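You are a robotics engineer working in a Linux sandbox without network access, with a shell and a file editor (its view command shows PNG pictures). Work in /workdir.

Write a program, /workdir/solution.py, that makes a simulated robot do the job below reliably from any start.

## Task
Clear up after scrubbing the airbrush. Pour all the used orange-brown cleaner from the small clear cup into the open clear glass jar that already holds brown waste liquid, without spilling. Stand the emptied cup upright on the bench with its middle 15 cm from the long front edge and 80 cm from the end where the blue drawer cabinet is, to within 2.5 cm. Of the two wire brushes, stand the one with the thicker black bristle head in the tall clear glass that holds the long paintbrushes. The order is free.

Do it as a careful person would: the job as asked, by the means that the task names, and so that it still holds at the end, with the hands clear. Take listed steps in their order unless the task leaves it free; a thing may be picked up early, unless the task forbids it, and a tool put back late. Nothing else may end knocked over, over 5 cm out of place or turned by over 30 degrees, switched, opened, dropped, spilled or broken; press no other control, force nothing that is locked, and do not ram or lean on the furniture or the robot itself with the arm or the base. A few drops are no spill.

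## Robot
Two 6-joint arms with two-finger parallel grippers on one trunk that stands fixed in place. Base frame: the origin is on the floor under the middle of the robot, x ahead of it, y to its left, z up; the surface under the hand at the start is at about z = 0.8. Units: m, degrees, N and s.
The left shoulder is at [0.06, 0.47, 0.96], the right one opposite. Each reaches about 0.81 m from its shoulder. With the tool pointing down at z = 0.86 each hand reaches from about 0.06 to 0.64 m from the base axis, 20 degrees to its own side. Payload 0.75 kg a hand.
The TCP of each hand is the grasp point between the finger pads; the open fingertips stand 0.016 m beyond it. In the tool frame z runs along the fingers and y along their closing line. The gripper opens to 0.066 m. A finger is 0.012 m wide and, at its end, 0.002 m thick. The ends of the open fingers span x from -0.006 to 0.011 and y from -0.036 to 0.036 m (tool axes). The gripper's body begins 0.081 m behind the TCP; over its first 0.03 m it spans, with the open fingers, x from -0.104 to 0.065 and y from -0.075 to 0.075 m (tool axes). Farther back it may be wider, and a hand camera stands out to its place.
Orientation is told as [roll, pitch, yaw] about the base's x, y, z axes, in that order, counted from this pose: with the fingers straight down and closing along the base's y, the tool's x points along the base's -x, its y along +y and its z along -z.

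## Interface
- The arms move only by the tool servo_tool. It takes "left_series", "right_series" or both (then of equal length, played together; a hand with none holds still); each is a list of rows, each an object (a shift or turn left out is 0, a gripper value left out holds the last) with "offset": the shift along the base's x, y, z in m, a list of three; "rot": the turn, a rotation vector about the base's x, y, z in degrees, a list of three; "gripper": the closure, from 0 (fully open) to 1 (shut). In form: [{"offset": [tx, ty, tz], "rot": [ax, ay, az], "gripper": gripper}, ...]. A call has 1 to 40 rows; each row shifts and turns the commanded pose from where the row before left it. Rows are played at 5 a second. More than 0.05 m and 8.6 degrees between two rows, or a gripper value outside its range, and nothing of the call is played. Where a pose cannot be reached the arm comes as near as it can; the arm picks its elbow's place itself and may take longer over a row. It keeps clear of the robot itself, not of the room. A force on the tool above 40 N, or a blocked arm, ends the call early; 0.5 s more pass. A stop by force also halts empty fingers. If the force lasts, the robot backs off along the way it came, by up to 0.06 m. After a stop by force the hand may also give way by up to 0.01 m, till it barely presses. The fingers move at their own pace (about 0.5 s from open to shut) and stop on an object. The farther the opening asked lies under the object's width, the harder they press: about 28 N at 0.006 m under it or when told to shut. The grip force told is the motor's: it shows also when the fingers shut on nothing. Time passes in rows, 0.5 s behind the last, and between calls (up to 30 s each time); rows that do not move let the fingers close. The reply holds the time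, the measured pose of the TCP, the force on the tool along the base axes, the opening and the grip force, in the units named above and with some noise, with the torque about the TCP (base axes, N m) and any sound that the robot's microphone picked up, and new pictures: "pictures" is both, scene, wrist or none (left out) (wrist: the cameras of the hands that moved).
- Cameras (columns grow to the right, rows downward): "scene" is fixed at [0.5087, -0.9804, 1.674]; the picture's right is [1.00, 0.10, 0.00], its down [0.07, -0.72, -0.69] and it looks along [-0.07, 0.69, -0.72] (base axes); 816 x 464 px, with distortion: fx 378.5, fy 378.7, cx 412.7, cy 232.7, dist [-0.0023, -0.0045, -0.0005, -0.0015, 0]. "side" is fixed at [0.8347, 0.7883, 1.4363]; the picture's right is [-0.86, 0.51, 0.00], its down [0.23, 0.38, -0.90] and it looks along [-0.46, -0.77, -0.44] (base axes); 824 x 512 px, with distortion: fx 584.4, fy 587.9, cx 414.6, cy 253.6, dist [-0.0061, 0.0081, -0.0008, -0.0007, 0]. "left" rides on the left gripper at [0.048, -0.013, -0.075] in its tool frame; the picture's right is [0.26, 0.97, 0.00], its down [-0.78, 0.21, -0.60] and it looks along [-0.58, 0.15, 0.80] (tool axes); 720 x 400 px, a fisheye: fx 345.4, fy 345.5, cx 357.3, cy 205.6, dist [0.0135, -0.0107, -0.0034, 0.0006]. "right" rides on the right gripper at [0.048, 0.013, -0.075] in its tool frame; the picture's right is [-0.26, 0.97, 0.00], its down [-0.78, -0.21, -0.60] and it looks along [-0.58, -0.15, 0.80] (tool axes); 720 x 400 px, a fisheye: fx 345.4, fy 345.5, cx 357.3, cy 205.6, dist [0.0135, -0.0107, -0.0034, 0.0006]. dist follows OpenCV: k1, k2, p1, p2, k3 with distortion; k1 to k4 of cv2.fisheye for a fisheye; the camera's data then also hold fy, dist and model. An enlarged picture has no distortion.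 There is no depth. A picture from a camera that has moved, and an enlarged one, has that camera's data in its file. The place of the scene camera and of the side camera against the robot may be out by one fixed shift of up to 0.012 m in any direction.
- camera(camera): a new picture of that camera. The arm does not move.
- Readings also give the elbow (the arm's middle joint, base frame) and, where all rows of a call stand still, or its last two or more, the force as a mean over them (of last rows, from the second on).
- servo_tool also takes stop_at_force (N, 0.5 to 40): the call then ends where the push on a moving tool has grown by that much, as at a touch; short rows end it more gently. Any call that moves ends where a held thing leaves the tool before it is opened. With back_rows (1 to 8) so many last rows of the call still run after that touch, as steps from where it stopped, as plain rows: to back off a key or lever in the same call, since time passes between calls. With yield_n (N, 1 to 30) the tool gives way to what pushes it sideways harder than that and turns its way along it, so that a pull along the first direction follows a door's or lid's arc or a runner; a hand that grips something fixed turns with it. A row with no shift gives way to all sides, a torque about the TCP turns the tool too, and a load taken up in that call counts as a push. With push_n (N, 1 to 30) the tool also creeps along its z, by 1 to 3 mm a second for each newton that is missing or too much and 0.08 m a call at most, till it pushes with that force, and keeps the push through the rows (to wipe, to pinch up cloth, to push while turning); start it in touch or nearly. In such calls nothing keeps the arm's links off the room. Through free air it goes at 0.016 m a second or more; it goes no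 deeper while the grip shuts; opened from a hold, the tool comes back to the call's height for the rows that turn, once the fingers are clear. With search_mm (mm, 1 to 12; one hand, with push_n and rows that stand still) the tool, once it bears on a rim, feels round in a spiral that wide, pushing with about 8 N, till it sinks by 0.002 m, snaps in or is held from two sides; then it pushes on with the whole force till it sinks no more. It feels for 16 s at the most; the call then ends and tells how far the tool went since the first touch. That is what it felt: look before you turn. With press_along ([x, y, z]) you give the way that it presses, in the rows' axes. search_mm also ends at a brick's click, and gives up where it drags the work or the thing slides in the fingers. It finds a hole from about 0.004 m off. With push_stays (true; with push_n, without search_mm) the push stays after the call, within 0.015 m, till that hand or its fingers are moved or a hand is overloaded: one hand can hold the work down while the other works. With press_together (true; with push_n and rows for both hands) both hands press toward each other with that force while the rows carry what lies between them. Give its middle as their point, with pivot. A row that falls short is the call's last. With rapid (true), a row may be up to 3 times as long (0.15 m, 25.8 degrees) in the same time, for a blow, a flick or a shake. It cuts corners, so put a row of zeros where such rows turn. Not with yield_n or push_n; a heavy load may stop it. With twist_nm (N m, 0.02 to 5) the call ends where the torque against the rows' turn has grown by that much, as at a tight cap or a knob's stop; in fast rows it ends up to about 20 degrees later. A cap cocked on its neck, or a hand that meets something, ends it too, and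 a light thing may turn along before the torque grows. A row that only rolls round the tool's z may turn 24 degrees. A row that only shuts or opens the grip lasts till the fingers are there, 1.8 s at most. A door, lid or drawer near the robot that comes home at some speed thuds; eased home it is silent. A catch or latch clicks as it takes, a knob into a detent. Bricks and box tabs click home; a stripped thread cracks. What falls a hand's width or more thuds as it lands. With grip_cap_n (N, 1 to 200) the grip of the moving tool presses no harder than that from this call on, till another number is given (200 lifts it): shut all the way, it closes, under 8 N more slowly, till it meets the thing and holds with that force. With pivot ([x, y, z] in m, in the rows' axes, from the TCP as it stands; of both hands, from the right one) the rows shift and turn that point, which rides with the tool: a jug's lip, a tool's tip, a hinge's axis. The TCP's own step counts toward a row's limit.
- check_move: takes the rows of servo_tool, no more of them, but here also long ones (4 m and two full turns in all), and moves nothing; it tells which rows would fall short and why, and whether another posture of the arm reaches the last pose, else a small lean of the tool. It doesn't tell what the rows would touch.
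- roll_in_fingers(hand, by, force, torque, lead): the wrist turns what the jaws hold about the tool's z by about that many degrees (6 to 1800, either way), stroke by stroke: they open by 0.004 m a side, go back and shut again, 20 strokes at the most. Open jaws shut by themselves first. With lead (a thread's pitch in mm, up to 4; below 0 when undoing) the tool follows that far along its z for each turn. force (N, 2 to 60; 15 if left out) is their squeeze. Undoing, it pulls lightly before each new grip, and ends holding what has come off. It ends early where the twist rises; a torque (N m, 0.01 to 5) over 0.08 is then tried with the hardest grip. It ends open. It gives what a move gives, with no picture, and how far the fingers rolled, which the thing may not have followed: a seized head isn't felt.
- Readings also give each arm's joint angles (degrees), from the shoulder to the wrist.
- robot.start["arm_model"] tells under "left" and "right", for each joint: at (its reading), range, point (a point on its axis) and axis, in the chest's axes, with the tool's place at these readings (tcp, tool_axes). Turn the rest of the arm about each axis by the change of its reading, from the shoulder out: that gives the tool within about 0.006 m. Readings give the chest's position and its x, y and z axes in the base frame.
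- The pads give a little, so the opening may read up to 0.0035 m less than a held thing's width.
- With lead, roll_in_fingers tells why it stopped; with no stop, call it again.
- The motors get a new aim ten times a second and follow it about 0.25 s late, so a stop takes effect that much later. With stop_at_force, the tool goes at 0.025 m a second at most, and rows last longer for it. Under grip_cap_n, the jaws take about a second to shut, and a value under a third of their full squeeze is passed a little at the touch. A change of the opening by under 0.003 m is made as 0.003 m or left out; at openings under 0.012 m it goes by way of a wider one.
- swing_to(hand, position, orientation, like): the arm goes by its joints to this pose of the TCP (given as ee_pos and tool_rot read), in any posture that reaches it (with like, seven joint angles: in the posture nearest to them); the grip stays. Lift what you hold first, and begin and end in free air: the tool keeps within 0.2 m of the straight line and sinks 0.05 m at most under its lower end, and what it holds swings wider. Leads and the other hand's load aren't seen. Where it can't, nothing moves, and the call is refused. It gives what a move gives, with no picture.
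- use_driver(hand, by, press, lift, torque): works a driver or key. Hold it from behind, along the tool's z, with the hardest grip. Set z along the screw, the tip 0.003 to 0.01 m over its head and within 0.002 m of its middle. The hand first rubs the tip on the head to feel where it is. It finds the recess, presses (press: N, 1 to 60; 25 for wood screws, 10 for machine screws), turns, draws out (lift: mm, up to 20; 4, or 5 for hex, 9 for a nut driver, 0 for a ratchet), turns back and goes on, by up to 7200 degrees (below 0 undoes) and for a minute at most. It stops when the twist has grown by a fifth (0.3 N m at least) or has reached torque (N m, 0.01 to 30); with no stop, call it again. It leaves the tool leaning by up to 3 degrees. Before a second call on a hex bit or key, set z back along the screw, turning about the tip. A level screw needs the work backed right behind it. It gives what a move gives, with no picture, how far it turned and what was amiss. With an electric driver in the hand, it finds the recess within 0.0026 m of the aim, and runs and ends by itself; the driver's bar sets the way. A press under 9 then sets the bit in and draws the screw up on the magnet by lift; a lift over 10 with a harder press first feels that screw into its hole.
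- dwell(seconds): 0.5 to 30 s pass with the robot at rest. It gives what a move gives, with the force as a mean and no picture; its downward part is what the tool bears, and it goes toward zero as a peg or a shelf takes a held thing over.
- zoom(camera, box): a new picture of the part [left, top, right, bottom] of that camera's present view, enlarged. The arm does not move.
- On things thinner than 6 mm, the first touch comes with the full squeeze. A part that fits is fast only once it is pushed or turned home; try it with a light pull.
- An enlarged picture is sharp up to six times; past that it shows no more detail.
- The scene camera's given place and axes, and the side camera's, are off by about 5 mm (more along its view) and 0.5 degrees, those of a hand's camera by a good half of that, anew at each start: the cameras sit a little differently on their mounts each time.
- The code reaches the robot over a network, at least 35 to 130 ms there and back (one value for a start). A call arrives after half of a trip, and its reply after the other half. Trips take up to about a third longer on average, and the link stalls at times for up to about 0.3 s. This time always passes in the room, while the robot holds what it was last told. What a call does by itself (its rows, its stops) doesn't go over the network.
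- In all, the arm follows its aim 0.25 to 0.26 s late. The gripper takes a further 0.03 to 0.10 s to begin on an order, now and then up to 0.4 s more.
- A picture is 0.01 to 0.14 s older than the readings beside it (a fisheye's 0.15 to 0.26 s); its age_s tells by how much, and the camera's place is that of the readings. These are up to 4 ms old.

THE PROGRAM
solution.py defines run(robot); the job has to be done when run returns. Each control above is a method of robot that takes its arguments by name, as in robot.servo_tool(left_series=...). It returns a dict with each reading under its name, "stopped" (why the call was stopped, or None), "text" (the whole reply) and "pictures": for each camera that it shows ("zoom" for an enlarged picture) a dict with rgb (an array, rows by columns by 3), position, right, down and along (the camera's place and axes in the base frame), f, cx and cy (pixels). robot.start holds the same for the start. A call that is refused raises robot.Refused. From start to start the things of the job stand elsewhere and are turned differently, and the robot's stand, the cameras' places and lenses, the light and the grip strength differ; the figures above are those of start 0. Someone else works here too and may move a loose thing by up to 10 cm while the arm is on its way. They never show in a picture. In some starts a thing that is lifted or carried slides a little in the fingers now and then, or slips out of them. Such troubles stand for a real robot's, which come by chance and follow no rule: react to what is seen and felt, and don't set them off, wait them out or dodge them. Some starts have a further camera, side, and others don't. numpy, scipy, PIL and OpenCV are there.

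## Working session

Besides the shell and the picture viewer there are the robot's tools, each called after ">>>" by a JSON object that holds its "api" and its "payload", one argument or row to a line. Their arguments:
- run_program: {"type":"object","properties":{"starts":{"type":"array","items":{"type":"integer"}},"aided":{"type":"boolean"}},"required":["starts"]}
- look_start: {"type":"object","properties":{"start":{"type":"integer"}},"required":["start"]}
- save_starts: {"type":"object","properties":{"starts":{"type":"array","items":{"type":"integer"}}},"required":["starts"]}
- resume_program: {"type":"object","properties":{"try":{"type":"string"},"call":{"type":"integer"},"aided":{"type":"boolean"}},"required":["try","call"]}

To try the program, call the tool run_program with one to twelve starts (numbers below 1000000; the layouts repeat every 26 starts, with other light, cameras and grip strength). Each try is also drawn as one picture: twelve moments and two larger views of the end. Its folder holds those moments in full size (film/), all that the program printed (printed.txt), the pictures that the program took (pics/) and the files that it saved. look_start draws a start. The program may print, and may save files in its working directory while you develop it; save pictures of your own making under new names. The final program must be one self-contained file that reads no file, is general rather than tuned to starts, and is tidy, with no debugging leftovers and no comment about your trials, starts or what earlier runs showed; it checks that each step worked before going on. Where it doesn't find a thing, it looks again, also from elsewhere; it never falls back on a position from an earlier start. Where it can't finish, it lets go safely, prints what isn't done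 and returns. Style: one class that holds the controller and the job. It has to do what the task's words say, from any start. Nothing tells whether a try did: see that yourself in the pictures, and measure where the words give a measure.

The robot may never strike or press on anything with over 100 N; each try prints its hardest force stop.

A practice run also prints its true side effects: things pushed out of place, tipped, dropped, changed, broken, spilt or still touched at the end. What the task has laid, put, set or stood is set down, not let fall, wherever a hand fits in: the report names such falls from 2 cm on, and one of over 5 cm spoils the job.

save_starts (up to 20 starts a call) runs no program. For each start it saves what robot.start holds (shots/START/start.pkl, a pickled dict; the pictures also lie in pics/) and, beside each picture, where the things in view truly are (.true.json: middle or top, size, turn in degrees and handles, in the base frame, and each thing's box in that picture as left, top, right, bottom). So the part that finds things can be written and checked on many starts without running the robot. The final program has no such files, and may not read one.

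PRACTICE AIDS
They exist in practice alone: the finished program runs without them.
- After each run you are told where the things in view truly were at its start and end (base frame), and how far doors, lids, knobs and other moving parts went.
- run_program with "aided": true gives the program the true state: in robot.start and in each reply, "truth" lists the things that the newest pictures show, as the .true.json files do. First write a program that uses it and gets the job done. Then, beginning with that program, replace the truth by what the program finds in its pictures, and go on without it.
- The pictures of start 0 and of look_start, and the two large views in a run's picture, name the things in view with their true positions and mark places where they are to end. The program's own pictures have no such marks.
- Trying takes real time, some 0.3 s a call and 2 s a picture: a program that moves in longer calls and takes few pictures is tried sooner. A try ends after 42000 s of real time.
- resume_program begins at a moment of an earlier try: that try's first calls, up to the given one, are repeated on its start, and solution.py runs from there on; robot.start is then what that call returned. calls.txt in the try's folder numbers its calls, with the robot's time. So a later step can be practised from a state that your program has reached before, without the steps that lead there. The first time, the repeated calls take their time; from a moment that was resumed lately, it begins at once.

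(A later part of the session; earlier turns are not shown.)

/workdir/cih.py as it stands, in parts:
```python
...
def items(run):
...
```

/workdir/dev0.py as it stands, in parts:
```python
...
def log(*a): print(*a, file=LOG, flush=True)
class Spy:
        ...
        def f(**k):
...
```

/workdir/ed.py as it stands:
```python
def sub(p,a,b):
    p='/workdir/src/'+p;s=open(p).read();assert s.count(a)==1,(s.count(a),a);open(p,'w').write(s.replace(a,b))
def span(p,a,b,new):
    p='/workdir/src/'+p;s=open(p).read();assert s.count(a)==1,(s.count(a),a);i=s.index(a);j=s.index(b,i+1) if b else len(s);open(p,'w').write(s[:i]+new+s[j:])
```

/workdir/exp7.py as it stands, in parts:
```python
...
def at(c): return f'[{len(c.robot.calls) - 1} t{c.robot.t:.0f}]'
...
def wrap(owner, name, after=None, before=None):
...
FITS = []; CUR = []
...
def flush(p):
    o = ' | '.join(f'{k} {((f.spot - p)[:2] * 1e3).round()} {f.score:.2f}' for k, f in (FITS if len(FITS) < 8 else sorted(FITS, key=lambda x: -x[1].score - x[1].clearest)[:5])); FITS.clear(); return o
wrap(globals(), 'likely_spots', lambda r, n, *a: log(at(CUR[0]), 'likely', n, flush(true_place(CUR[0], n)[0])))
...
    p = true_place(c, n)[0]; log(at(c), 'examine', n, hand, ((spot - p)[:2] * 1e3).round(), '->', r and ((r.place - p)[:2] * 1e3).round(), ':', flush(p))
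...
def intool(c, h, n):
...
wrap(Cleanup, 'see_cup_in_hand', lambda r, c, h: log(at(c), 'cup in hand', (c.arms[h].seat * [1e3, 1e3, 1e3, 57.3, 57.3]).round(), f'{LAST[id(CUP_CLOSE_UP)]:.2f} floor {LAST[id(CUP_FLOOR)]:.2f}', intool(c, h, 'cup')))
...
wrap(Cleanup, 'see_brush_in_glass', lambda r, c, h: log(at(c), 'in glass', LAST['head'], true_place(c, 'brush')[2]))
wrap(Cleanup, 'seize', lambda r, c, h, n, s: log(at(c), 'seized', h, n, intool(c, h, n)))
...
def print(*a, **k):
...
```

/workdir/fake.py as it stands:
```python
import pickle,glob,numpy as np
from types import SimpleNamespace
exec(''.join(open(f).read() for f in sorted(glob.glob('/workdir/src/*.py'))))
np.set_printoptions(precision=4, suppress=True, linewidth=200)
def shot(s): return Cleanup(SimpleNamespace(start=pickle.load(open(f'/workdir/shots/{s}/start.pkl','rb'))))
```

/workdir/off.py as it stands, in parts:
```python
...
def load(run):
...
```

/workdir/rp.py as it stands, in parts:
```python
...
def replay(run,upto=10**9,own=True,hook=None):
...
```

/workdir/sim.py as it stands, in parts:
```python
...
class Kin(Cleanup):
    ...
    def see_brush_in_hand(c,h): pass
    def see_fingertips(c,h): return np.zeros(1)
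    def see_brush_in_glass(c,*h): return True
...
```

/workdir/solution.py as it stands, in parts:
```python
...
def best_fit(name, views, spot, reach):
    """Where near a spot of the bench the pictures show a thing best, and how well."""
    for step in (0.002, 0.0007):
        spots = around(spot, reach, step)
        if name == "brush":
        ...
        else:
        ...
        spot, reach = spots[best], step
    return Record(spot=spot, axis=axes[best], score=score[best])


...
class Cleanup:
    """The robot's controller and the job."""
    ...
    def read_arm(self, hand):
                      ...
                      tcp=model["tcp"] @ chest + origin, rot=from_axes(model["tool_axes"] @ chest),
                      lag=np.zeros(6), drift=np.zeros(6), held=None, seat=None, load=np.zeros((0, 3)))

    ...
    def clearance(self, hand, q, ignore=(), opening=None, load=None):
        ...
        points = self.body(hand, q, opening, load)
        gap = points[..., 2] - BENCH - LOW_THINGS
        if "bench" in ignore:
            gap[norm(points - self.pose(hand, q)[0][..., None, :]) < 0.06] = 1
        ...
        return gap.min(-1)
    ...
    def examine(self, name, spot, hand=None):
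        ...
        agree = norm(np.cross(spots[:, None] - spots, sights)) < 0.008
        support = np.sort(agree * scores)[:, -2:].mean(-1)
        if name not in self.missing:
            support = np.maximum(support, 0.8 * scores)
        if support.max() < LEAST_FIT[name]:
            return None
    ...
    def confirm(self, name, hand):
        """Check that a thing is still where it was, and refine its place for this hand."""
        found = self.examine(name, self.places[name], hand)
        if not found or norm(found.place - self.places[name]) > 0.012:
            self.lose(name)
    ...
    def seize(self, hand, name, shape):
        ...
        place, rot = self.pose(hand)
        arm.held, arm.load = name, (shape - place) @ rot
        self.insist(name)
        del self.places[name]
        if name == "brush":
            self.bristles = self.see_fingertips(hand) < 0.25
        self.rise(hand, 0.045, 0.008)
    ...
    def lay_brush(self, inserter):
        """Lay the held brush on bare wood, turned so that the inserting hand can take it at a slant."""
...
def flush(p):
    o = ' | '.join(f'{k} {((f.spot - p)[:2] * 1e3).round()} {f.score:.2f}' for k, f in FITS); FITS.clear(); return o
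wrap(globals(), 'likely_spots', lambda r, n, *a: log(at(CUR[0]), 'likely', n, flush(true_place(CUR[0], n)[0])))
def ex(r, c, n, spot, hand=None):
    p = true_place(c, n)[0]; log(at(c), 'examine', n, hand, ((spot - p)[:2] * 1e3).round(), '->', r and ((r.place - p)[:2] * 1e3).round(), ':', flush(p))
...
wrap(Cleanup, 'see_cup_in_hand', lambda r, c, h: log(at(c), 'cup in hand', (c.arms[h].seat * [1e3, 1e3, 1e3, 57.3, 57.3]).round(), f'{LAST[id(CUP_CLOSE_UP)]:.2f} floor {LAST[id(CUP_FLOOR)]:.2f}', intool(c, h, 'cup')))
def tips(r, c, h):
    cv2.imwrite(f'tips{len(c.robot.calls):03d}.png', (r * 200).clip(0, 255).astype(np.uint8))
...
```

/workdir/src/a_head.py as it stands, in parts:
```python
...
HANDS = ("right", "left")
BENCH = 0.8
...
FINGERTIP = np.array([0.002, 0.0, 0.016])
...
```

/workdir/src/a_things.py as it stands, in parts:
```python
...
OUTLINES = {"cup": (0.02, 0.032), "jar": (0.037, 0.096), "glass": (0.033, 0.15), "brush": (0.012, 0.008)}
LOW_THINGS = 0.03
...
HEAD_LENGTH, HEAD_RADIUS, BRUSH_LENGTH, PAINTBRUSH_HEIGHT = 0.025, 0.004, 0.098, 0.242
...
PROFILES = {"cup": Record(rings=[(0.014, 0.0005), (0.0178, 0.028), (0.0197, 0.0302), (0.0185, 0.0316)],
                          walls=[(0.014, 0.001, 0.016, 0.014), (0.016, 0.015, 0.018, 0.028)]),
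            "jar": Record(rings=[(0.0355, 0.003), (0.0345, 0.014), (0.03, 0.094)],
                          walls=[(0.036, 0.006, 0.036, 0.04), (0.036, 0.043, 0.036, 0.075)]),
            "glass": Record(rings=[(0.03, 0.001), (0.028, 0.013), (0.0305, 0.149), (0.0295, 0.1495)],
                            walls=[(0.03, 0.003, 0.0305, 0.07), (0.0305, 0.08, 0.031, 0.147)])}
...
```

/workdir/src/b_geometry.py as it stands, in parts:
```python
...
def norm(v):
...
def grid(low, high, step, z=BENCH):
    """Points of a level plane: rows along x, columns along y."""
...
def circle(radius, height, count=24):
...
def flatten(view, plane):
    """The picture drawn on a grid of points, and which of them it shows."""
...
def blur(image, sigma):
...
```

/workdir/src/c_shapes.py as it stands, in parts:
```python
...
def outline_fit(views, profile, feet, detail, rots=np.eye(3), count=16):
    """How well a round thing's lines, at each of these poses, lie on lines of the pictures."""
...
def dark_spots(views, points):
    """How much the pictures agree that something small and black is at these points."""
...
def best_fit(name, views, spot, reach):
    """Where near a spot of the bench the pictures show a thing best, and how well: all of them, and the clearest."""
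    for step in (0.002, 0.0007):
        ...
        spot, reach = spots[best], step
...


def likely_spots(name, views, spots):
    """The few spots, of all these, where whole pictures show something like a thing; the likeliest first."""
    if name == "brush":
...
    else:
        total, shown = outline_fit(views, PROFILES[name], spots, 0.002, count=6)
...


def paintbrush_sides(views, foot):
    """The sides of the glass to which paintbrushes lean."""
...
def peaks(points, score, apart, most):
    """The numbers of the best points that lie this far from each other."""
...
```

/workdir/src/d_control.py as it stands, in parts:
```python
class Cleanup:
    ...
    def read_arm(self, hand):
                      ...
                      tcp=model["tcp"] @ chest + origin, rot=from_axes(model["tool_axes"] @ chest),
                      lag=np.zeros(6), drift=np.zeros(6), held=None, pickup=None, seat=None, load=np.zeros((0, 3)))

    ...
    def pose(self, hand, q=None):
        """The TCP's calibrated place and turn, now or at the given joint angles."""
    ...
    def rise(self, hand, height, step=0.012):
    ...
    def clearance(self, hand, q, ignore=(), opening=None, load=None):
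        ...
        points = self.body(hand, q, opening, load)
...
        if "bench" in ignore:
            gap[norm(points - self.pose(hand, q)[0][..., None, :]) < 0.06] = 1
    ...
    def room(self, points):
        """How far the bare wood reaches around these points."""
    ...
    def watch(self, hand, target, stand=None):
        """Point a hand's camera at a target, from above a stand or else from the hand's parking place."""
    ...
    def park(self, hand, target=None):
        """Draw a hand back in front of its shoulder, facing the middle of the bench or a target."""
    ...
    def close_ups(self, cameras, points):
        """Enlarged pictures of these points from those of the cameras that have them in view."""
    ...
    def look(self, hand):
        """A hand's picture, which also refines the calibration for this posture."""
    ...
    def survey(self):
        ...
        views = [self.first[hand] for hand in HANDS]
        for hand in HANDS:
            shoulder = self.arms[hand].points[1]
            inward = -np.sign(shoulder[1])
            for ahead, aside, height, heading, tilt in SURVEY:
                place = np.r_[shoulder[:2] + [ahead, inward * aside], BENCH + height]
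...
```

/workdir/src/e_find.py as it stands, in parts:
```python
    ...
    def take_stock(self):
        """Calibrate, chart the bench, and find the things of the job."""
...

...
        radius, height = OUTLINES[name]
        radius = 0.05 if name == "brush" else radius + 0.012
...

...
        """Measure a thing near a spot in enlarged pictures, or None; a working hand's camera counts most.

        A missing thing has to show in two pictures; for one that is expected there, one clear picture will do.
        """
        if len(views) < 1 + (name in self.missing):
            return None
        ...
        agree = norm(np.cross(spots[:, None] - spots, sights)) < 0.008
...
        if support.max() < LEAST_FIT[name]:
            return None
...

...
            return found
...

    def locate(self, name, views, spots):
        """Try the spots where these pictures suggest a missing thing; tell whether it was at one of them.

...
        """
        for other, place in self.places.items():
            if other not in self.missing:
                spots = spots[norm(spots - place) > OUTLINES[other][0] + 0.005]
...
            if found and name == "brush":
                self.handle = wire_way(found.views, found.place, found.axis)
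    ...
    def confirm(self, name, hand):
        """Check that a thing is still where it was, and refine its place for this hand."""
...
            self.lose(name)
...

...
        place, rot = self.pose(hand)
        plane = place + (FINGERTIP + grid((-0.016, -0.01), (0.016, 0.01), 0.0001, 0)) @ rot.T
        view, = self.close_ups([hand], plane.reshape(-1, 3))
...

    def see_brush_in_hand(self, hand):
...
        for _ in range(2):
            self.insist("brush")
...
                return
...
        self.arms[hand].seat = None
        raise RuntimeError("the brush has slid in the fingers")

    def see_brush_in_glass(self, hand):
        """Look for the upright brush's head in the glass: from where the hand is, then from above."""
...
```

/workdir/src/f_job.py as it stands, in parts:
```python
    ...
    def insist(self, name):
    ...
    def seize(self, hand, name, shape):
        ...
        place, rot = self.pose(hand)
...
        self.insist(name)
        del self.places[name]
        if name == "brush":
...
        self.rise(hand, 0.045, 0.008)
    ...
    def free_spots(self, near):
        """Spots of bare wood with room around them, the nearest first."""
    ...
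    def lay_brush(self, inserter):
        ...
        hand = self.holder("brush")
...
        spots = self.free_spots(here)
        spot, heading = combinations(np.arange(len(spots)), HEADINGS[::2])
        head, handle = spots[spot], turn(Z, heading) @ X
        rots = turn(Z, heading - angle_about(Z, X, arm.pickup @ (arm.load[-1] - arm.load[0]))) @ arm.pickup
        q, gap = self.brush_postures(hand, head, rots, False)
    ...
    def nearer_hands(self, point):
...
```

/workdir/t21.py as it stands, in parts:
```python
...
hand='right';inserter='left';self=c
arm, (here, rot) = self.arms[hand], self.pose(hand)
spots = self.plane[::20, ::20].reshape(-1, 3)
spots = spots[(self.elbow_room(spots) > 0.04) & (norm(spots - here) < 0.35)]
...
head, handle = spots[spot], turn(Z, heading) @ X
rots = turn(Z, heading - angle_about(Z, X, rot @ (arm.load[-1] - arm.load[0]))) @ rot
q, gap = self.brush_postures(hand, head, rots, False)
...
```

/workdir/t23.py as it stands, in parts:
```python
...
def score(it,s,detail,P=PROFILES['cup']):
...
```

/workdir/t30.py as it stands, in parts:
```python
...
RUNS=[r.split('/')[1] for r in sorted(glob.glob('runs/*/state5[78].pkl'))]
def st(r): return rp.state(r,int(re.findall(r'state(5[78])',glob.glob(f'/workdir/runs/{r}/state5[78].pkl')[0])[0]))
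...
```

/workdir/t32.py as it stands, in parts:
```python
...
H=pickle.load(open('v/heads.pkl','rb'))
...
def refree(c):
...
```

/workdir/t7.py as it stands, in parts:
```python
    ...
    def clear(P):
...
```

View /workdir/v/a.png

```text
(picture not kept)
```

```bash
cd /workdir && python3 - <<'E'
from ed import *
span('c_shapes.py','def likely_spots(','def paintbrush_sides','''def likely_spots(name, views, spots):
    """The few spots, of all these, where whole pictures show something like a thing; the likeliest first."""
    if name == "brush":
        leads = peaks(spots, dark_spots(views, spots + HEAD_RADIUS * Z), 0.025, 24)
    else:
        total, shown = outline_fit(views, PROFILES[name], spots, 0.002, count=6)
        leads = peaks(spots, total.sum(0) / (shown.sum(0) + 1), 0.025, 8)
    fits = [best_fit(name, views, spots[k], 0.006) for k in leads]
    return [fit.spot for fit in sorted(fits, key=lambda fit: -fit.score - fit.clearest)]


''')
sub('c_shapes.py','''    return Record(spot=spot, axis=axes[best], score=score[best])''','''    return Record(spot=spot, axis=axes[best], score=score[best], clearest=np.sort(total[:, best])[-4:].mean())''')
sub('c_shapes.py','''the pictures show a thing best, and how well."""''','''the pictures show a thing best, and how well: all of them, and the clearest."""''')
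span('e_find.py','    def examine(','        if len(views) < 1 +','''    def pictures_of(self, name, spot, cameras):
        """Enlarged pictures of a spot where a thing may be; a hand with the brush in it has no free view."""
        radius, height = OUTLINES[name]
        radius = 0.05 if name == "brush" else radius + 0.012
        cameras = [camera for camera in cameras if camera in self.fixed or self.arms[camera].held != "brush"]
        return self.close_ups(cameras, spot + np.vstack([circle(radius, 0), circle(radius, 1.2 * height)]))

    def examine(self, name, spot, views, hand=None):
        """Measure a thing near a spot in enlarged pictures, or None; a working hand's camera counts most.

        A missing thing has to show in two pictures; for one that is expected there, one clear picture will do.
        """
''')
sub('e_find.py','''        support = np.sort(agree * scores)[:, -2:].mean(-1)
        if name not in self.missing:
            support = np.maximum(support, 0.8 * scores)
''','''        second, first = np.sort(np.c_[0 * scores, agree * scores])[:, -2:].T
        support = (first + 3 * second) / 4 if name in self.missing else np.maximum((first + second) / 2, 0.85 * scores)
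''')
span('e_find.py','    def locate(','            if found and name == "brush":','''    def inspect(self, name, spot):
        """Examine a spot from where the cameras are and, if that leaves doubt, from above it."""
        views = self.pictures_of(name, spot, self.errors)
        found = self.examine(name, spot, views)
        idle = [hand for hand in self.nearer_hands(spot) if not self.arms[hand].held]
        if found or not idle:
            return found
        for stand in spot + circle(0.07, 0, 3):
            self.watch(idle[0], spot, stand)
            self.look(idle[0])
            views += self.pictures_of(name, spot, idle[:1])
        self.park(idle[0], spot)
        return self.examine(name, spot, views)

    def locate(self, name, views, spots):
        """Try the spots where these pictures suggest a missing thing; tell whether it was at one of them.

        Dark gaps in the clutter can look like the brush's head, so it is sought on bare wood first.
        """
        for other, place in self.places.items():
            if other not in self.missing:
                spots = spots[norm(spots - place) > OUTLINES[other][0] + 0.005]
        spots = sorted(likely_spots(name, views, spots), key=lambda spot: name == "brush" and self.room(spot) < 0.015)
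        for spot in spots[:3]:
            found = self.inspect(name, spot)
''')
sub('e_find.py','''        found = self.examine(name, self.places[name], hand)
        if not found or norm(found.place - self.places[name]) > 0.012:''','''        spot = self.places[name]
        found = self.examine(name, spot, self.pictures_of(name, spot, self.errors), hand)
        if not found or norm(found.place - spot) > 0.012:''')
sub('e_find.py','''        for hand in HANDS:
            self.park(hand, target)
''','''        for hand in HANDS:
            self.rise(hand, max(BENCH + 0.28 - self.pose(hand)[0][2], 0))
            self.park(hand, target)
''')
span('e_find.py','    def see_fingertips(','    def see_brush_in_glass','''    def see_bristles(self, hand):
        """How far the black of the held brush's head reaches along the gap between the fingers."""
        place, rot = self.pose(hand)
        plane = place + (FINGERTIP + grid((-0.016, -0.01), (0.016, 0.01), 0.0001, 0)) @ rot.T
        view, = self.close_ups([hand], plane.reshape(-1, 3))
        level = blur(flatten(view, plane)[0].max(-1), 2)
        return 0.0001 * np.sum(np.median(level[:160, 85:115], 1) < 0.15 * np.percentile(level, 90))

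    def see_brush_in_hand(self, hand):
        """Check that the brush sits as it was gripped; in doubt, look again against another background."""
        for _ in range(2):
            self.insist("brush")
            if abs(self.see_bristles(hand) - self.bristles) < 0.0035:
                return
            self.rise(hand, 0.02)
        self.arms[hand].seat = None
        raise RuntimeError("the brush has slid in the fingers")

''')
sub('f_job.py','''        arm.held, arm.load = name, (shape - place) @ rot
''','''        arm.held, arm.load, arm.pickup = name, (shape - place) @ rot, rot
''')
sub('f_job.py','self.bristles = self.see_fingertips(hand) < 0.25','self.bristles = self.see_bristles(hand)')
sub('f_job.py','''        arm, (here, rot) = self.arms[hand], self.pose(hand)
        spots = self.free_spots(here)''','''        arm, here = self.arms[hand], self.pose(hand)[0]
        spots = self.free_spots(here)''')
sub('f_job.py','rot @ (arm.load[-1] - arm.load[0]))) @ rot','arm.pickup @ (arm.load[-1] - arm.load[0]))) @ arm.pickup')
sub('d_control.py','held=None, seat=None, load','held=None, pickup=None, seat=None, load')
sub('d_control.py','''        gap = points[..., 2] - BENCH - LOW_THINGS
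''','''        gap = points[..., 2] - BENCH - (LOW_THINGS if "glass" in self.places else PAINTBRUSH_HEIGHT)
''')
s=open('exp7.py').read()
s=s.replace("def ex(r, c, n, spot, hand=None):","def ex(r, c, n, spot, views, hand=None):")
a=s.index('def tips');b=s.index("wrap(Cleanup, 'see_brush_in_glass'")
s=s[:a]+"wrap(Cleanup, 'see_bristles', lambda r, c, h: log(at(c), 'bristles', round(r * 1e3, 1), intool(c, h, 'brush')))\n"+s[b:]
s=s.replace("for k, f in FITS); FITS.clear()","for k, f in (FITS if len(FITS) < 8 else sorted(FITS, key=lambda x: -x[1].score - x[1].clearest)[:5])); FITS.clear()")
open('exp7.py','w').write(s)
E
cat > t34.py <<'E'
from t32 import *
import time
for r in RUNS[int(sys.argv[1])::2]:
    c=st(r);h=H[r];refree(c)
    c.survey=lambda:c.views;c.locate=lambda *a:0;c.take_stock()
    t=time.time();L=likely_spots('brush',c.views,spots)
    print(r,'room',(c.room(h)*1e3).round(),'|',' '.join(f'{k}:{"T" if norm(p-h)<.01 else (p[:2]*1e3).round()}{c.room(p)*1e3:.0f}' for k,p in enumerate(L) if k<2 or c.room(p)>.015),round(time.time()-t),flush=True)
E
export OMP_NUM_THREADS=1; python3 t34.py 0 > v/o0.txt & python3 t34.py 1 > v/o1.txt; wait; sort v/o0.txt v/o1.txt; cat sim.py sims.sh
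```

```text
009_start1 room 96.0 | 0:T97 1:[ 686. -236.]11 22:[649. 242.]42 11
009_start10 room 97.0 | 0:T97 1:[ 684. -275.]11 10
009_start16 room 102.0 | 0:T99 1:[695. 336.]1 20:[606. 243.]62 21:[718. 255.]17 22:[288. 457.]83 23:[281. -16.]83 10
009_start4 room 99.0 | 0:T99 1:[ 639. -227.]13 11
009_start5 room 98.0 | 0:T97 1:[ 687. -239.]0 10
009_start7 room 97.0 | 0:T97 1:[ 687. -226.]11 18:[ 769. -447.]21 22:[633. 265.]30 10
009_start8 room 100.0 | 0:T99 1:[ 642. -280.]0 20:[587. 217.]36 10
009_start9 room 99.0 | 0:T99 1:[ 692. -227.]10 10
014_start37 room 97.0 | 0:T97 1:[ 641. -284.]12 21:[601. 197.]47 12
014_start53 room 98.0 | 0:T98 1:[ 686. -236.]0 23:[634. 258.]29 12
014_start60 room 97.0 | 0:T97 1:[ 641. -281.]10 23:[599. 202.]42 11
014_start68 room 99.0 | 0:T99 1:[551. 352.]0 7:[ 546. -227.]16 14:[ 580. -319.]27 16:[ 722. -462.]73 11
015_start38 room 99.0 | 0:T99 1:[ 681. -231.]11 21:[627. 268.]37 23:[ 643. -456.]31 11
015_start40 room 99.0 | 0:T99 1:[590.  70.]1 23:[644. 252.]26 11
015_start41 room 100.0 | 0:T99 1:[643.  73.]0 12:[ 585. -305.]25 20:[590. 276.]36 23:[ 606. -458.]34 12
015_start44 room 99.0 | 0:T98 1:[ 585. -218.]12 21:[630. 265.]37 22:[752. 268.]17 12
015_start45 room 97.0 | 0:T99 1:[ 632. -281.]3 21:[592. 202.]46 23:[ 593. -505.]33 11
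015_start46 room 99.0 | 0:T99 1:[ 636. -278.]11 22:[583. 217.]36 11
015_start47 room 97.0 | 0:T97 1:[ 689. -223.]0 22:[632. 270.]24 11
015_start50 room 97.0 | 0:T97 1:[ 688. -235.]11 11
# kinematic stand-in for the robot, to test planning offline
from fake import *
import json,sys,time,traceback
class Kin(Cleanup):
    def __init__(c,s,rng=None):
        st=pickle.load(open(f'shots/{s}/start.pkl','rb'));c.q=None;c.w={h:.066 for h in HANDS}
        super().__init__(SimpleNamespace(start=st,dwell=lambda **k:st,Refused=KeyError));c.q={h:c.read_pose(h)[2] for h in HANDS};T={}
        for f in glob.glob(f'shots/{s}/pics/*.true.json'):
            for t in json.load(open(f))['things']: T[t['name']]=t
        top=np.array(T['front bench strip']['top']);c.goal=top+.01*X;d=top-[.38,-.15,.8];c.rows=0;c.out=[];c.high=0
        c.places={'cup':np.array([.667,-.152,.8])+d,'brush':np.array([.448,-.05,.8])+d,'jar':np.r_[T['waste jar']['centre'][:2],.8],'glass':np.r_[T['tall glass']['centre'][:2],.8]};c.handle=-X;yaw=T['tall glass']['yaw']
        if rng:
            n=rng.choice(list(c.places));c.out.append(n)
            while 1:
                p=c.places[n]+turn(Z,rng.uniform(0,7))@X*rng.uniform(.04,.1)
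                if p[0]>.29+d[0]+(.07 if n=='brush' else 0) and p[0]<(.72 if n=='cup' else .53)+d[0] and all(norm(p-o)>.08 for k,o in c.places.items() if k!=n) and (n=='brush' or norm(p-c.goal)>.08): break
            c.places[n]=p
            if n=='glass': yaw=rng.uniform(0,360)
            if n=='brush': c.handle=turn(Z,rng.uniform(0,7))@X
        c.paintbrushes=turn(Z,(yaw+np.array([18,49,97,134])[:,None]+[-5,5]).ravel()*DEG)@X
        c.plane=grid((.12,-1.1),(.82,.8),.0015);P=c.plane-d;m=(P[...,0]>.24)&(P[...,0]<.545)&(P[...,1]>-.95)&(P[...,1]<.65)
        c.bare=cv2.distanceTransform(m.astype(np.uint8),cv2.DIST_L2,3)*.0015
    def joints(c,h): return c.q[h] if c.q else c.read_pose(h)[2]
    def opening(c,h): return c.w[h]
    def grip(c,h,o,force=200): c.w[h]=o or (.035 if force==6 else .0076)
    def follow(c,h,path,chunk=12,**k): c.q[h]=path[-1];c.rows+=len(path);c.el=min(getattr(c,'el',999),path[:,2].min()/DEG)
    def look(c,h): pass
    def confirm(c,*a,**k): pass
    def see_cup_in_hand(c,h): return True
    def see_brush_in_hand(c,h): pass
    def see_fingertips(c,h): return np.zeros(1)
    def see_brush_in_glass(c,*h): return True
    def seize(c,h,n,sh):
        R=c.pose(h)[1];c.out.append(f'{h[0]}:{n} tilt {np.arcsin(-R[2,0])/DEG:.0f} lean {np.arcsin(R[2,1])/DEG:.0f} hd {angle_about(Z,Y,R[:,1])/DEG:.0f} gap {c.clearance(h,c.q[h],["bench",n])*1e3:.0f} e{c.el:.0f}');c.el=999;super().seize(h,n,sh)
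    def release(c,h,spot):
        p,R=c.pose(h)
        c.out.append(f'fall {(p+R@c.arms[h].load[-1])[2]*100-81.3:.1f} gap {c.glass_gap(c.body(h,c.q[h],.0135)).min()*1e3:.1f}' if spot is c.places['glass'] else f'at {spot[:2].round(2)}');c.out[-1]+=f' e{c.el:.0f}';c.el=999;super().release(h,spot)
if __name__=='__main__':
    rng=np.random.default_rng(int(sys.argv[1])) if int(sys.argv[1]) else None
    for s in map(int,sys.argv[2:]) if sys.argv[2:] else range(26):
        c=Kin(s,rng);t=time.time()
        for h in HANDS: c.park(h)
        for f in (c.stand_brush,c.empty_cup,c.stand_cup):
            try: f()
            except RuntimeError as e:
                c.out.append('FAIL '+str(e)+' '+'/'.join(x.name for x in traceback.extract_tb(e.__traceback__)[1:]))
                for a in c.arms.values():
                    if a.held=='brush': a.held=None;a.load=np.zeros((0,3))
        print(s,' | '.join(c.out),c.rows,f'{time.time()-t:.0f}s',flush=True)
    import resource;print('MB',resource.getrusage(0).ru_maxrss/1e3)
#!/bin/bash
# sims.sh SEED : all layouts offline, short lines in v/s.txt
cd /workdir; python3 sim.py $1 $(seq 0 12) > v/s1.txt 2>&1 & python3 sim.py $1 $(seq 13 25) > v/s2.txt 2>&1; wait; cat v/s1.txt v/s2.txt | sed 's/tilt /t/g;s/lean /l/g;s/hd /h/g;s/gap /g/g;s/:brush/:b/g' > v/s.txt
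```

```bash
cd /workdir && python3 - <<'E'
from ed import *
sub('e_find.py','''        spots = sorted(likely_spots(name, views, spots), key=lambda spot: name == "brush" and self.room(spot) < 0.015)
        for spot in spots[:3]:
''','''        spots = likely_spots(name, views, spots)[:3]
        for spot in sorted(spots, key=lambda spot: name == "brush" and self.room(spot) < 0.02):
''')
s=open('sim.py').read()
s=s.replace("    def see_brush_in_hand(c,h): pass\n    def see_fingertips(c,h): return np.zeros(1)\n","""    def see_brush_in_hand(c,h):
        if os.environ.get('SLIDE') and not hasattr(c,'slid'): c.slid=1;c.arms[h].seat=None;c.out.append('SLID');raise KeyError
    def see_bristles(c,h): return 0
""").replace("import json,","import os,json,").replace("            try: f()\n","            try:\n                try: f()\n                except KeyError: f()\n")
open('sim.py','w').write(s)
E
export OMP_NUM_THREADS=1; time SLIDE=1 ./sims.sh 0; grep -c SLID v/s.txt; grep FAIL v/s.txt | cut -c1-400; sed 's/^\([0-9]*\) .*SLID/\1/' v/s.txt | cut -c1-150
```

```text
26
0 | at [0.32 0.  ] e72 | r:b t45 l0 h120 g26 e86 | fall 4.5 g3.6 e61 | r:cup t42 l0 h30 g9 e60 | at [ 0.39 -0.15] e57 593 8s
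1 | at [0.44 0.36] e59 | l:b t45 l0 h100 g25 e75 | fall 4.7 g4.6 e85 | r:cup t42 l0 h30 g9 e47 | at [ 0.39 -0.1 ] e46 675 10s
2 | at [0.32 0.  ] e79 | r:b t45 l0 h120 g25 e86 | fall 4.5 g4.0 e62 | r:cup t42 l0 h30 g9 e47 | at [ 0.39 -0.1 ] e41 648 9s
3 | at [0.41 0.33] e58 | l:b t45 l0 h-120 g26 e95 | fall 4.6 g4.5 e56 | r:cup t42 l0 h30 g9 e47 | at [ 0.39 -0.1 ] e45 651 9s
4 | at [0.38 0.36] e58 | l:b t45 l0 h-120 g26 e102 | fall 5.6 g4.9 e51 | r:cup t42 l0 h30 g9 e51 | at [ 0.34 -0.1 ] e66 622 9s
5 | at [0.35 0.3 ] e63 | l:b t45 l0 h80 g24 e96 | fall 4.7 g4.3 e90 | r:cup t42 l0 h30 g9 e47 | at [ 0.39 -0.1 ] e45 742 10s
6 | at [ 0.44 -0.06] e66 | r:b t45 l-0 h-20 g25 e72 | fall 5.0 g4.4 e49 | r:cup t42 l0 h30 g9 e47 | at [ 0.39 -0.1 ] e45 597 7s
7 | at [0.41 0.33] e58 | l:b t45 l0 h-140 g24 e79 | fall 4.6 g4.2 e82 | r:cup t42 l0 h30 g9 e47 | at [ 0.39 -0.1 ] e45 625 10s
8 | at [ 0.35 -0.03] e53 | l:b t45 l0 h0 g25 e72 | fall 4.5 g4.0 e53 | r:cup t42 l-0 h10 g9 e53 | at [ 0.34 -0.15] e62 710 9s
9 | at [0.35 0.24] e66 | l:b t45 l0 h-140 g26 e94 | fall 4.6 g4.4 e74 | r:cup t42 l0 h30 g9 e47 | at [ 0.39 -0.1 ] e45 656 10s
10 | at [0.41 0.42] e62 | l:b t45 l0 h120 g24 e79 | fall 4.5 g4.1 e54 | r:cup t42 l0 h30 g9 e54 | at [ 0.39 -0.15] e56 742 8s
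11 | at [0.32 0.21] e73 | l:b t45 l-0 h-160 g22 e84 | fall 4.7 g4.6 e72 | r:cup t42 l-0 h10 g9 e72 | at [ 0.34 -0.15] e59 688 10s
12 | at [0.32 0.27] e58 | l:b t45 l0 h-120 g25 e94 | fall 4.6 g4.3 e95 | r:cup t42 l0 h30 g9 e47 | at [ 0.39 -0.1 ] e45 710 11s
MB 289.024
13 | at [0.29 0.21] e73 | l:b t45 l-0 h-160 g26 e92 | fall 4.7 g4.5 e89 | r:cup t42 l0 h30 g9 e67 | at [ 0.34 -0.1 ] e65 662 11s
14 | at [0.38 0.36] e58 | l:b t45 l0 h40 g25 e96 | fall 4.5 g4.2 e96 | r:cup t42 l0 h30 g9 e47 | at [ 0.39 -0.1 ] e45 683 10s
15 | at [0.35 0.27] e77 | l:b t45 l0 h-140 g26 e95 | fall 4.6 g4.4 e88 | r:cup t42 l0 h30 g9 e67 | at [ 0.34 -0.1 ] e66 641 11s
16 | at [0.29 0.18] e81 | l:b t45 l-0 h-160 g25 e88 | fall 4.7 g4.4 e85 | r:cup t42 l0 h30 g9 e67 | at [ 0.34 -0.1 ] e66 591 11s
17 | at [0.35 0.27] e70 | l:b t45 l0 h-120 g26 e95 | fall 4.6 g4.2 e89 | r:cup t42 l0 h30 g9 e60 | at [ 0.39 -0.15] e59 704 11s
18 | at [0.38 0.21] e49 | l:b t45 l0 h80 g26 e66 | fall 5.2 g4.9 e54 | r:cup t42 l0 h30 g9 e47 | at [ 0.39 -0.1 ] e45 674 7s
19 | at [ 0.32 -0.09] e79 | r:b t45 l-0 h-40 g25 e73 | fall 4.6 g4.3 e59 | r:cup t42 l-0 h10 g9 e59 | at [ 0.34 -0.15] e65 627 10s
20 | at [0.38 0.21] e49 | l:b t45 l0 h40 g22 e101 | fall 4.5 g4.2 e57 | r:cup t42 l-0 h10 g9 e57 | at [ 0.34 -0.15] e67 685 8s
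21 | at [0.35 0.18] e68 | l:b t45 l-0 h-160 g26 e70 | fall 4.6 g4.4 e75 | r:cup t42 l0 h30 g9 e47 | at [ 0.39 -0.1 ] e46 671 11s
22 | at [0.41 0.33] e56 | l:b t45 l0 h-140 g26 e79 | fall 4.5 g4.0 e56 | r:cup t42 l0 h30 g9 e47 | at [ 0.39 -0.1 ] e46 676 8s
23 | at [0.38 0.36] e49 | l:b t45 l0 h60 g25 e96 | fall 4.5 g4.2 e92 | r:cup t42 l0 h30 g9 e47 | at [ 0.39 -0.1 ] e45 688 11s
24 | at [0.41 0.  ] e75 | r:b t45 l-0 h-0 g25 e75 | fall 5.0 g4.4 e47 | r:cup t42 l0 h30 g9 e47 | at [ 0.39 -0.1 ] e46 608 7s
25 | at [0.41 0.42] e58 | l:b t45 l0 h120 g26 e79 | fall 4.5 g4.1 e59 | r:cup t42 l0 h30 g9 e47 | at [ 0.39 -0.1 ] e46 669 9s
MB 289.92
real	2m8.050s
user	4m1.035s
sys	0m4.330s
```

```bash
cd /workdir
cat build.sh; cat > exp9.py <<'E'

_sb = Cleanup.see_brush_in_hand
def fake_alarm(c, h):
    _sb(c, h)
    c.n = getattr(c, 'n', 0) + 1
    if c.n == 2: c.bristles += .01; _sb(c, h)
Cleanup.see_brush_in_hand = fake_alarm
E
./build.sh exp7.py; cat exp9.py >> solution.py; python3 -m pyflakes solution.py 2>&1 | head; python3 -c "import ast;ast.parse(open('solution.py').read())"
```

```text
#!/bin/bash
cd /workdir; cat src/*.py > solution.py; if [ -n "$1" ]; then cat dev0.py "$@" >> solution.py; fi; python3 -m py_compile solution.py
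python3.13: No module named pyflakes
```

>>> {"api": "run_program", "payload": {
  "starts": [45,46]
}}

```text
start 45: the program ran to its end; ended at 122 s after 62 calls; force stops 0; side effects: none; picture: runs/016_start45/film.png
truly, at the start (base frame, m): small plastic cup middle [0.617, -0.152, 0.816], turned -90.0 degrees; waste jar middle [0.389, -0.233, 0.847], turned 179.0 degrees; front bench strip top [0.33, -0.15, 0.8], turned -90.0 degrees; big cleaning brush middle [0.362, -0.05, 0.804], turned -90.0 degrees; tall glass middle [0.404, 0.032, 0.875], turned -20.0 degrees; art brush middle [0.425, 0.031, 0.926], turned -2.0 degrees; spray trigger middle [0.625, 0.45, 0.897], slid to -0.0 (shut 0.0, open 0.003); art brush middle [0.396, 0.05, 0.924], turned 74.0 degrees; art brush middle [0.423, 0.043, 0.926], turned 30.0 degrees; art brush middle [0.409, 0.054, 0.926], turned 78.0 degrees; whole airbrush middle [0.614, 0.45, 0.877], turned -90.0 degrees; air hose middle [0.595, 0.448, 0.813]; airbrush stand middle [0.625, 0.46, 0.846], turned -90.0 degrees; regulator knob middle [0.791, 0.4, 0.984], turned to 0.0 degrees (shut 0.0, open 280.0); compressor power key middle [0.786, 0.531, 0.965], slid to -0.0 (shut 0.0, open 0.002); airbrush handle middle [0.557, -0.076, 0.806], turned -6.0 degrees
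truly, at the end (base frame, m): small plastic cup middle [0.617, -0.152, 0.816], turned -90.0 degrees; waste jar middle [0.389, -0.233, 0.847], turned 179.0 degrees; front bench strip top [0.33, -0.15, 0.8], turned -90.0 degrees; big cleaning brush middle [0.362, -0.05, 0.804], turned -90.0 degrees; tall glass middle [0.404, 0.032, 0.875], turned -20.0 degrees; waste jar cap middle [0.53, -0.49, 0.806], turned -90.0 degrees; whole airbrush middle [0.614, 0.45, 0.877], turned -90.0 degrees; air hose middle [0.595, 0.448, 0.813]
truly, parts that move: spray trigger slides from 0 (shut) to 3 (open) mm: -0 at the start, -0 to -0 on the way, -0 at the end; regulator knob turns from 0 (shut) to 280 (open) degrees: 0 at the start, 0 to 0 on the way, 0 at the end; compressor power key slides from 0 (shut) to 2 (open) mm: -0 at the start, -0 to -0 on the way, -0 at the end; pliers handle turns from 0 (shut) to 28 (open) degrees: -0 at the start, -0 to -0 on the way, -0 at the end; turntable plate turns from 0 (shut) to 360 (open) degrees: 0 at the start, 0 to 0 on the way, 0 at the end; drain lever turns from 0 (shut) to 90 (open) degrees: -0 at the start, -0 to -0 on the way, -0 at the end
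n.py", line 1046, in locate
    found = self.inspect(name, spot)
  File "solution.py", line 1025, in inspect
    found = self.examine(name, spot, views)
  File "solution.py", line 1575, in g
    r = f(*a, **k)
  File "solution.py", line 1010, in examine
    sights = unit(spot + height / 2 * Z - [view.place for view in views])
                         ^^^^^^
NameError: name 'height' is not defined

start 46: the program ran to its end; ended at 120 s after 62 calls; force stops 0; side effects: none; picture: runs/016_start46/film.png
truly, at the start (base frame, m): small plastic cup middle [0.617, -0.152, 0.816], turned -90.0 degrees; waste jar middle [0.437, -0.155, 0.847], turned -57.0 degrees; front bench strip top [0.33, -0.15, 0.8], turned -90.0 degrees; big cleaning brush middle [0.362, -0.05, 0.804], turned -90.0 degrees; tall glass middle [0.386, 0.043, 0.875], turned 145.0 degrees; art brush middle [0.376, 0.023, 0.926], turned -118.0 degrees; art brush middle [0.389, 0.023, 0.924], turned -121.0 degrees; art brush middle [0.365, 0.037, 0.926], turned -166.0 degrees; spray trigger middle [0.625, 0.45, 0.897], slid to -0.0 (shut 0.0, open 0.003); art brush middle [0.366, 0.049, 0.926], turned 163.0 degrees; whole airbrush middle [0.615, 0.45, 0.877], turned -90.0 degrees; air hose middle [0.595, 0.447, 0.813]; airbrush stand middle [0.625, 0.46, 0.846], turned -90.0 degrees; regulator knob middle [0.791, 0.4, 0.984], turned to 0.0 degrees (shut 0.0, open 280.0); compressor power key middle [0.786, 0.531, 0.965], slid to -0.0 (shut 0.0, open 0.002); airbrush handle middle [0.557, -0.076, 0.806], turned -6.0 degrees
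truly, at the end (base frame, m): small plastic cup middle [0.617, -0.152, 0.816], turned -90.0 degrees; waste jar middle [0.437, -0.155, 0.847], turned -57.0 degrees; front bench strip top [0.33, -0.15, 0.8], turned -90.0 degrees; big cleaning brush middle [0.362, -0.05, 0.804], turned -90.0 degrees; tall glass middle [0.386, 0.043, 0.875], turned 145.0 degrees; waste jar cap middle [0.53, -0.49, 0.806], turned -90.0 degrees; whole airbrush middle [0.615, 0.45, 0.877], turned -90.0 degrees; air hose middle [0.595, 0.447, 0.813]
truly, parts that move: spray trigger slides from 0 (shut) to 3 (open) mm: -0 at the start, -0 to -0 on the way, -0 at the end; regulator knob turns from 0 (shut) to 280 (open) degrees: 0 at the start, 0 to 0 on the way, 0 at the end; compressor power key slides from 0 (shut) to 2 (open) mm: -0 at the start, -0 to -0 on the way, -0 at the end; pliers handle turns from 0 (shut) to 28 (open) degrees: -0 at the start, -0 to -0 on the way, -0 at the end; turntable plate turns from 0 (shut) to 360 (open) degrees: 0 at the start, 0 to 0 on the way, 0 at the end; drain lever turns from 0 (shut) to 90 (open) degrees: -0 at the start, -0 to -0 on the way, -0 at the end
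n.py", line 1046, in locate
    found = self.inspect(name, spot)
  File "solution.py", line 1025, in inspect
    found = self.examine(name, spot, views)
  File "solution.py", line 1575, in g
    r = f(*a, **k)
  File "solution.py", line 1010, in examine
    sights = unit(spot + height / 2 * Z - [view.place for view in views])
                         ^^^^^^
NameError: name 'height' is not defined
```

```bash
cd /workdir && cat > lint.py <<'E'
import symtable,builtins,re,ast
src=open('/workdir/solution.py').read();top=symtable.symtable(src,'s','exec')
known={s.get_name() for s in top.get_symbols() if s.is_assigned() or s.is_imported() or s.is_namespace()}|set(dir(builtins))
def walk(t):
    for s in t.get_symbols():
        if s.is_global() and s.get_name() not in known: print('UNDEFINED',t.get_name(),s.get_name())
    for k in t.get_children(): walk(k)
walk(top)
import glob
src=''.join(open(f).read() for f in sorted(glob.glob('/workdir/src/*.py')));T=ast.parse(src)
have={n.name for n in ast.walk(T) if isinstance(n,ast.FunctionDef)}|{n.attr for n in ast.walk(T) if isinstance(n,ast.Attribute) and isinstance(n.ctx,ast.Store)}
for n in set(re.findall(r'self\.(\w+)',src))-have: print('NO ATTR',n)
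for n in have|{t.id for a in T.body if isinstance(a,ast.Assign) for x in a.targets for t in ast.walk(x) if isinstance(t,ast.Name)}:
    if len(re.findall(r'\b'+n+r'\b',src))<2 and n!='__init__': print('UNUSED',n)
for f in ast.walk(T):
    if isinstance(f,ast.FunctionDef):
        N=[n for n in ast.walk(f) if isinstance(n,ast.Name)]
        for n in ({n.id for n in N if isinstance(n.ctx,ast.Store)}|{a.arg for a in f.args.args})-{n.id for n in N if isinstance(n.ctx,ast.Load)}-{'_','self'}: print('UNUSED LOCAL',f.name,n)
E
sed -i 's/python3 -m py_compile solution.py/python3 lint.py/' build.sh; ./build.sh exp7.py exp9.py
python3 - <<'E'
from ed import *
sub('e_find.py','spot + height / 2 * Z - [view','spot + OUTLINES[name][1] / 2 * Z - [view')
E
./build.sh exp7.py exp9.py; time python3 -c "
import rp
rp.replay('015_start46',160,own=False)"; cut -c1-220 v/log.txt
```

```text
UNDEFINED examine height
UNDEFINED run trial
UNDEFINED run trial
diverged at 63 zoom servo_tool
[58 t90] likely jar 18 [ 433. -155.] 0.61 | 18 [ 749. -464.] 0.62 | 18 [ 526. -487.] 0.39 | 18 [745.  76.] 0.30 | 18 [ 792. -213.] 0.30
[62 t90] examine jar None [ 433. -155.] -> None : sc [ 432. -154.] 0.68 | ri [ 449. -143.] 0.38 | le [ 417. -141.] 0.23 | si [ 449. -141.] 0.18
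  err right [-0.9 -0.2  0.5  2.5  0.5  1.3  0.2 -0.1  0.1] [-4.1 -0.5  1.8  0.2 -0.3 -0.2]
  err left [ 0.2 -0.1  0.1 -0.3  0.5 -2.7 -0.4 -0.3  0.1] [ 0.2  0.3  2.8 -0.1  0.3 -0.2]
real 51.4305374622345 cpu 52.17828857 MB 442.988 goal [ 0.3379 -0.1464  0.8   ]
real	0m51.892s
user	0m51.933s
sys	0m0.347s
```

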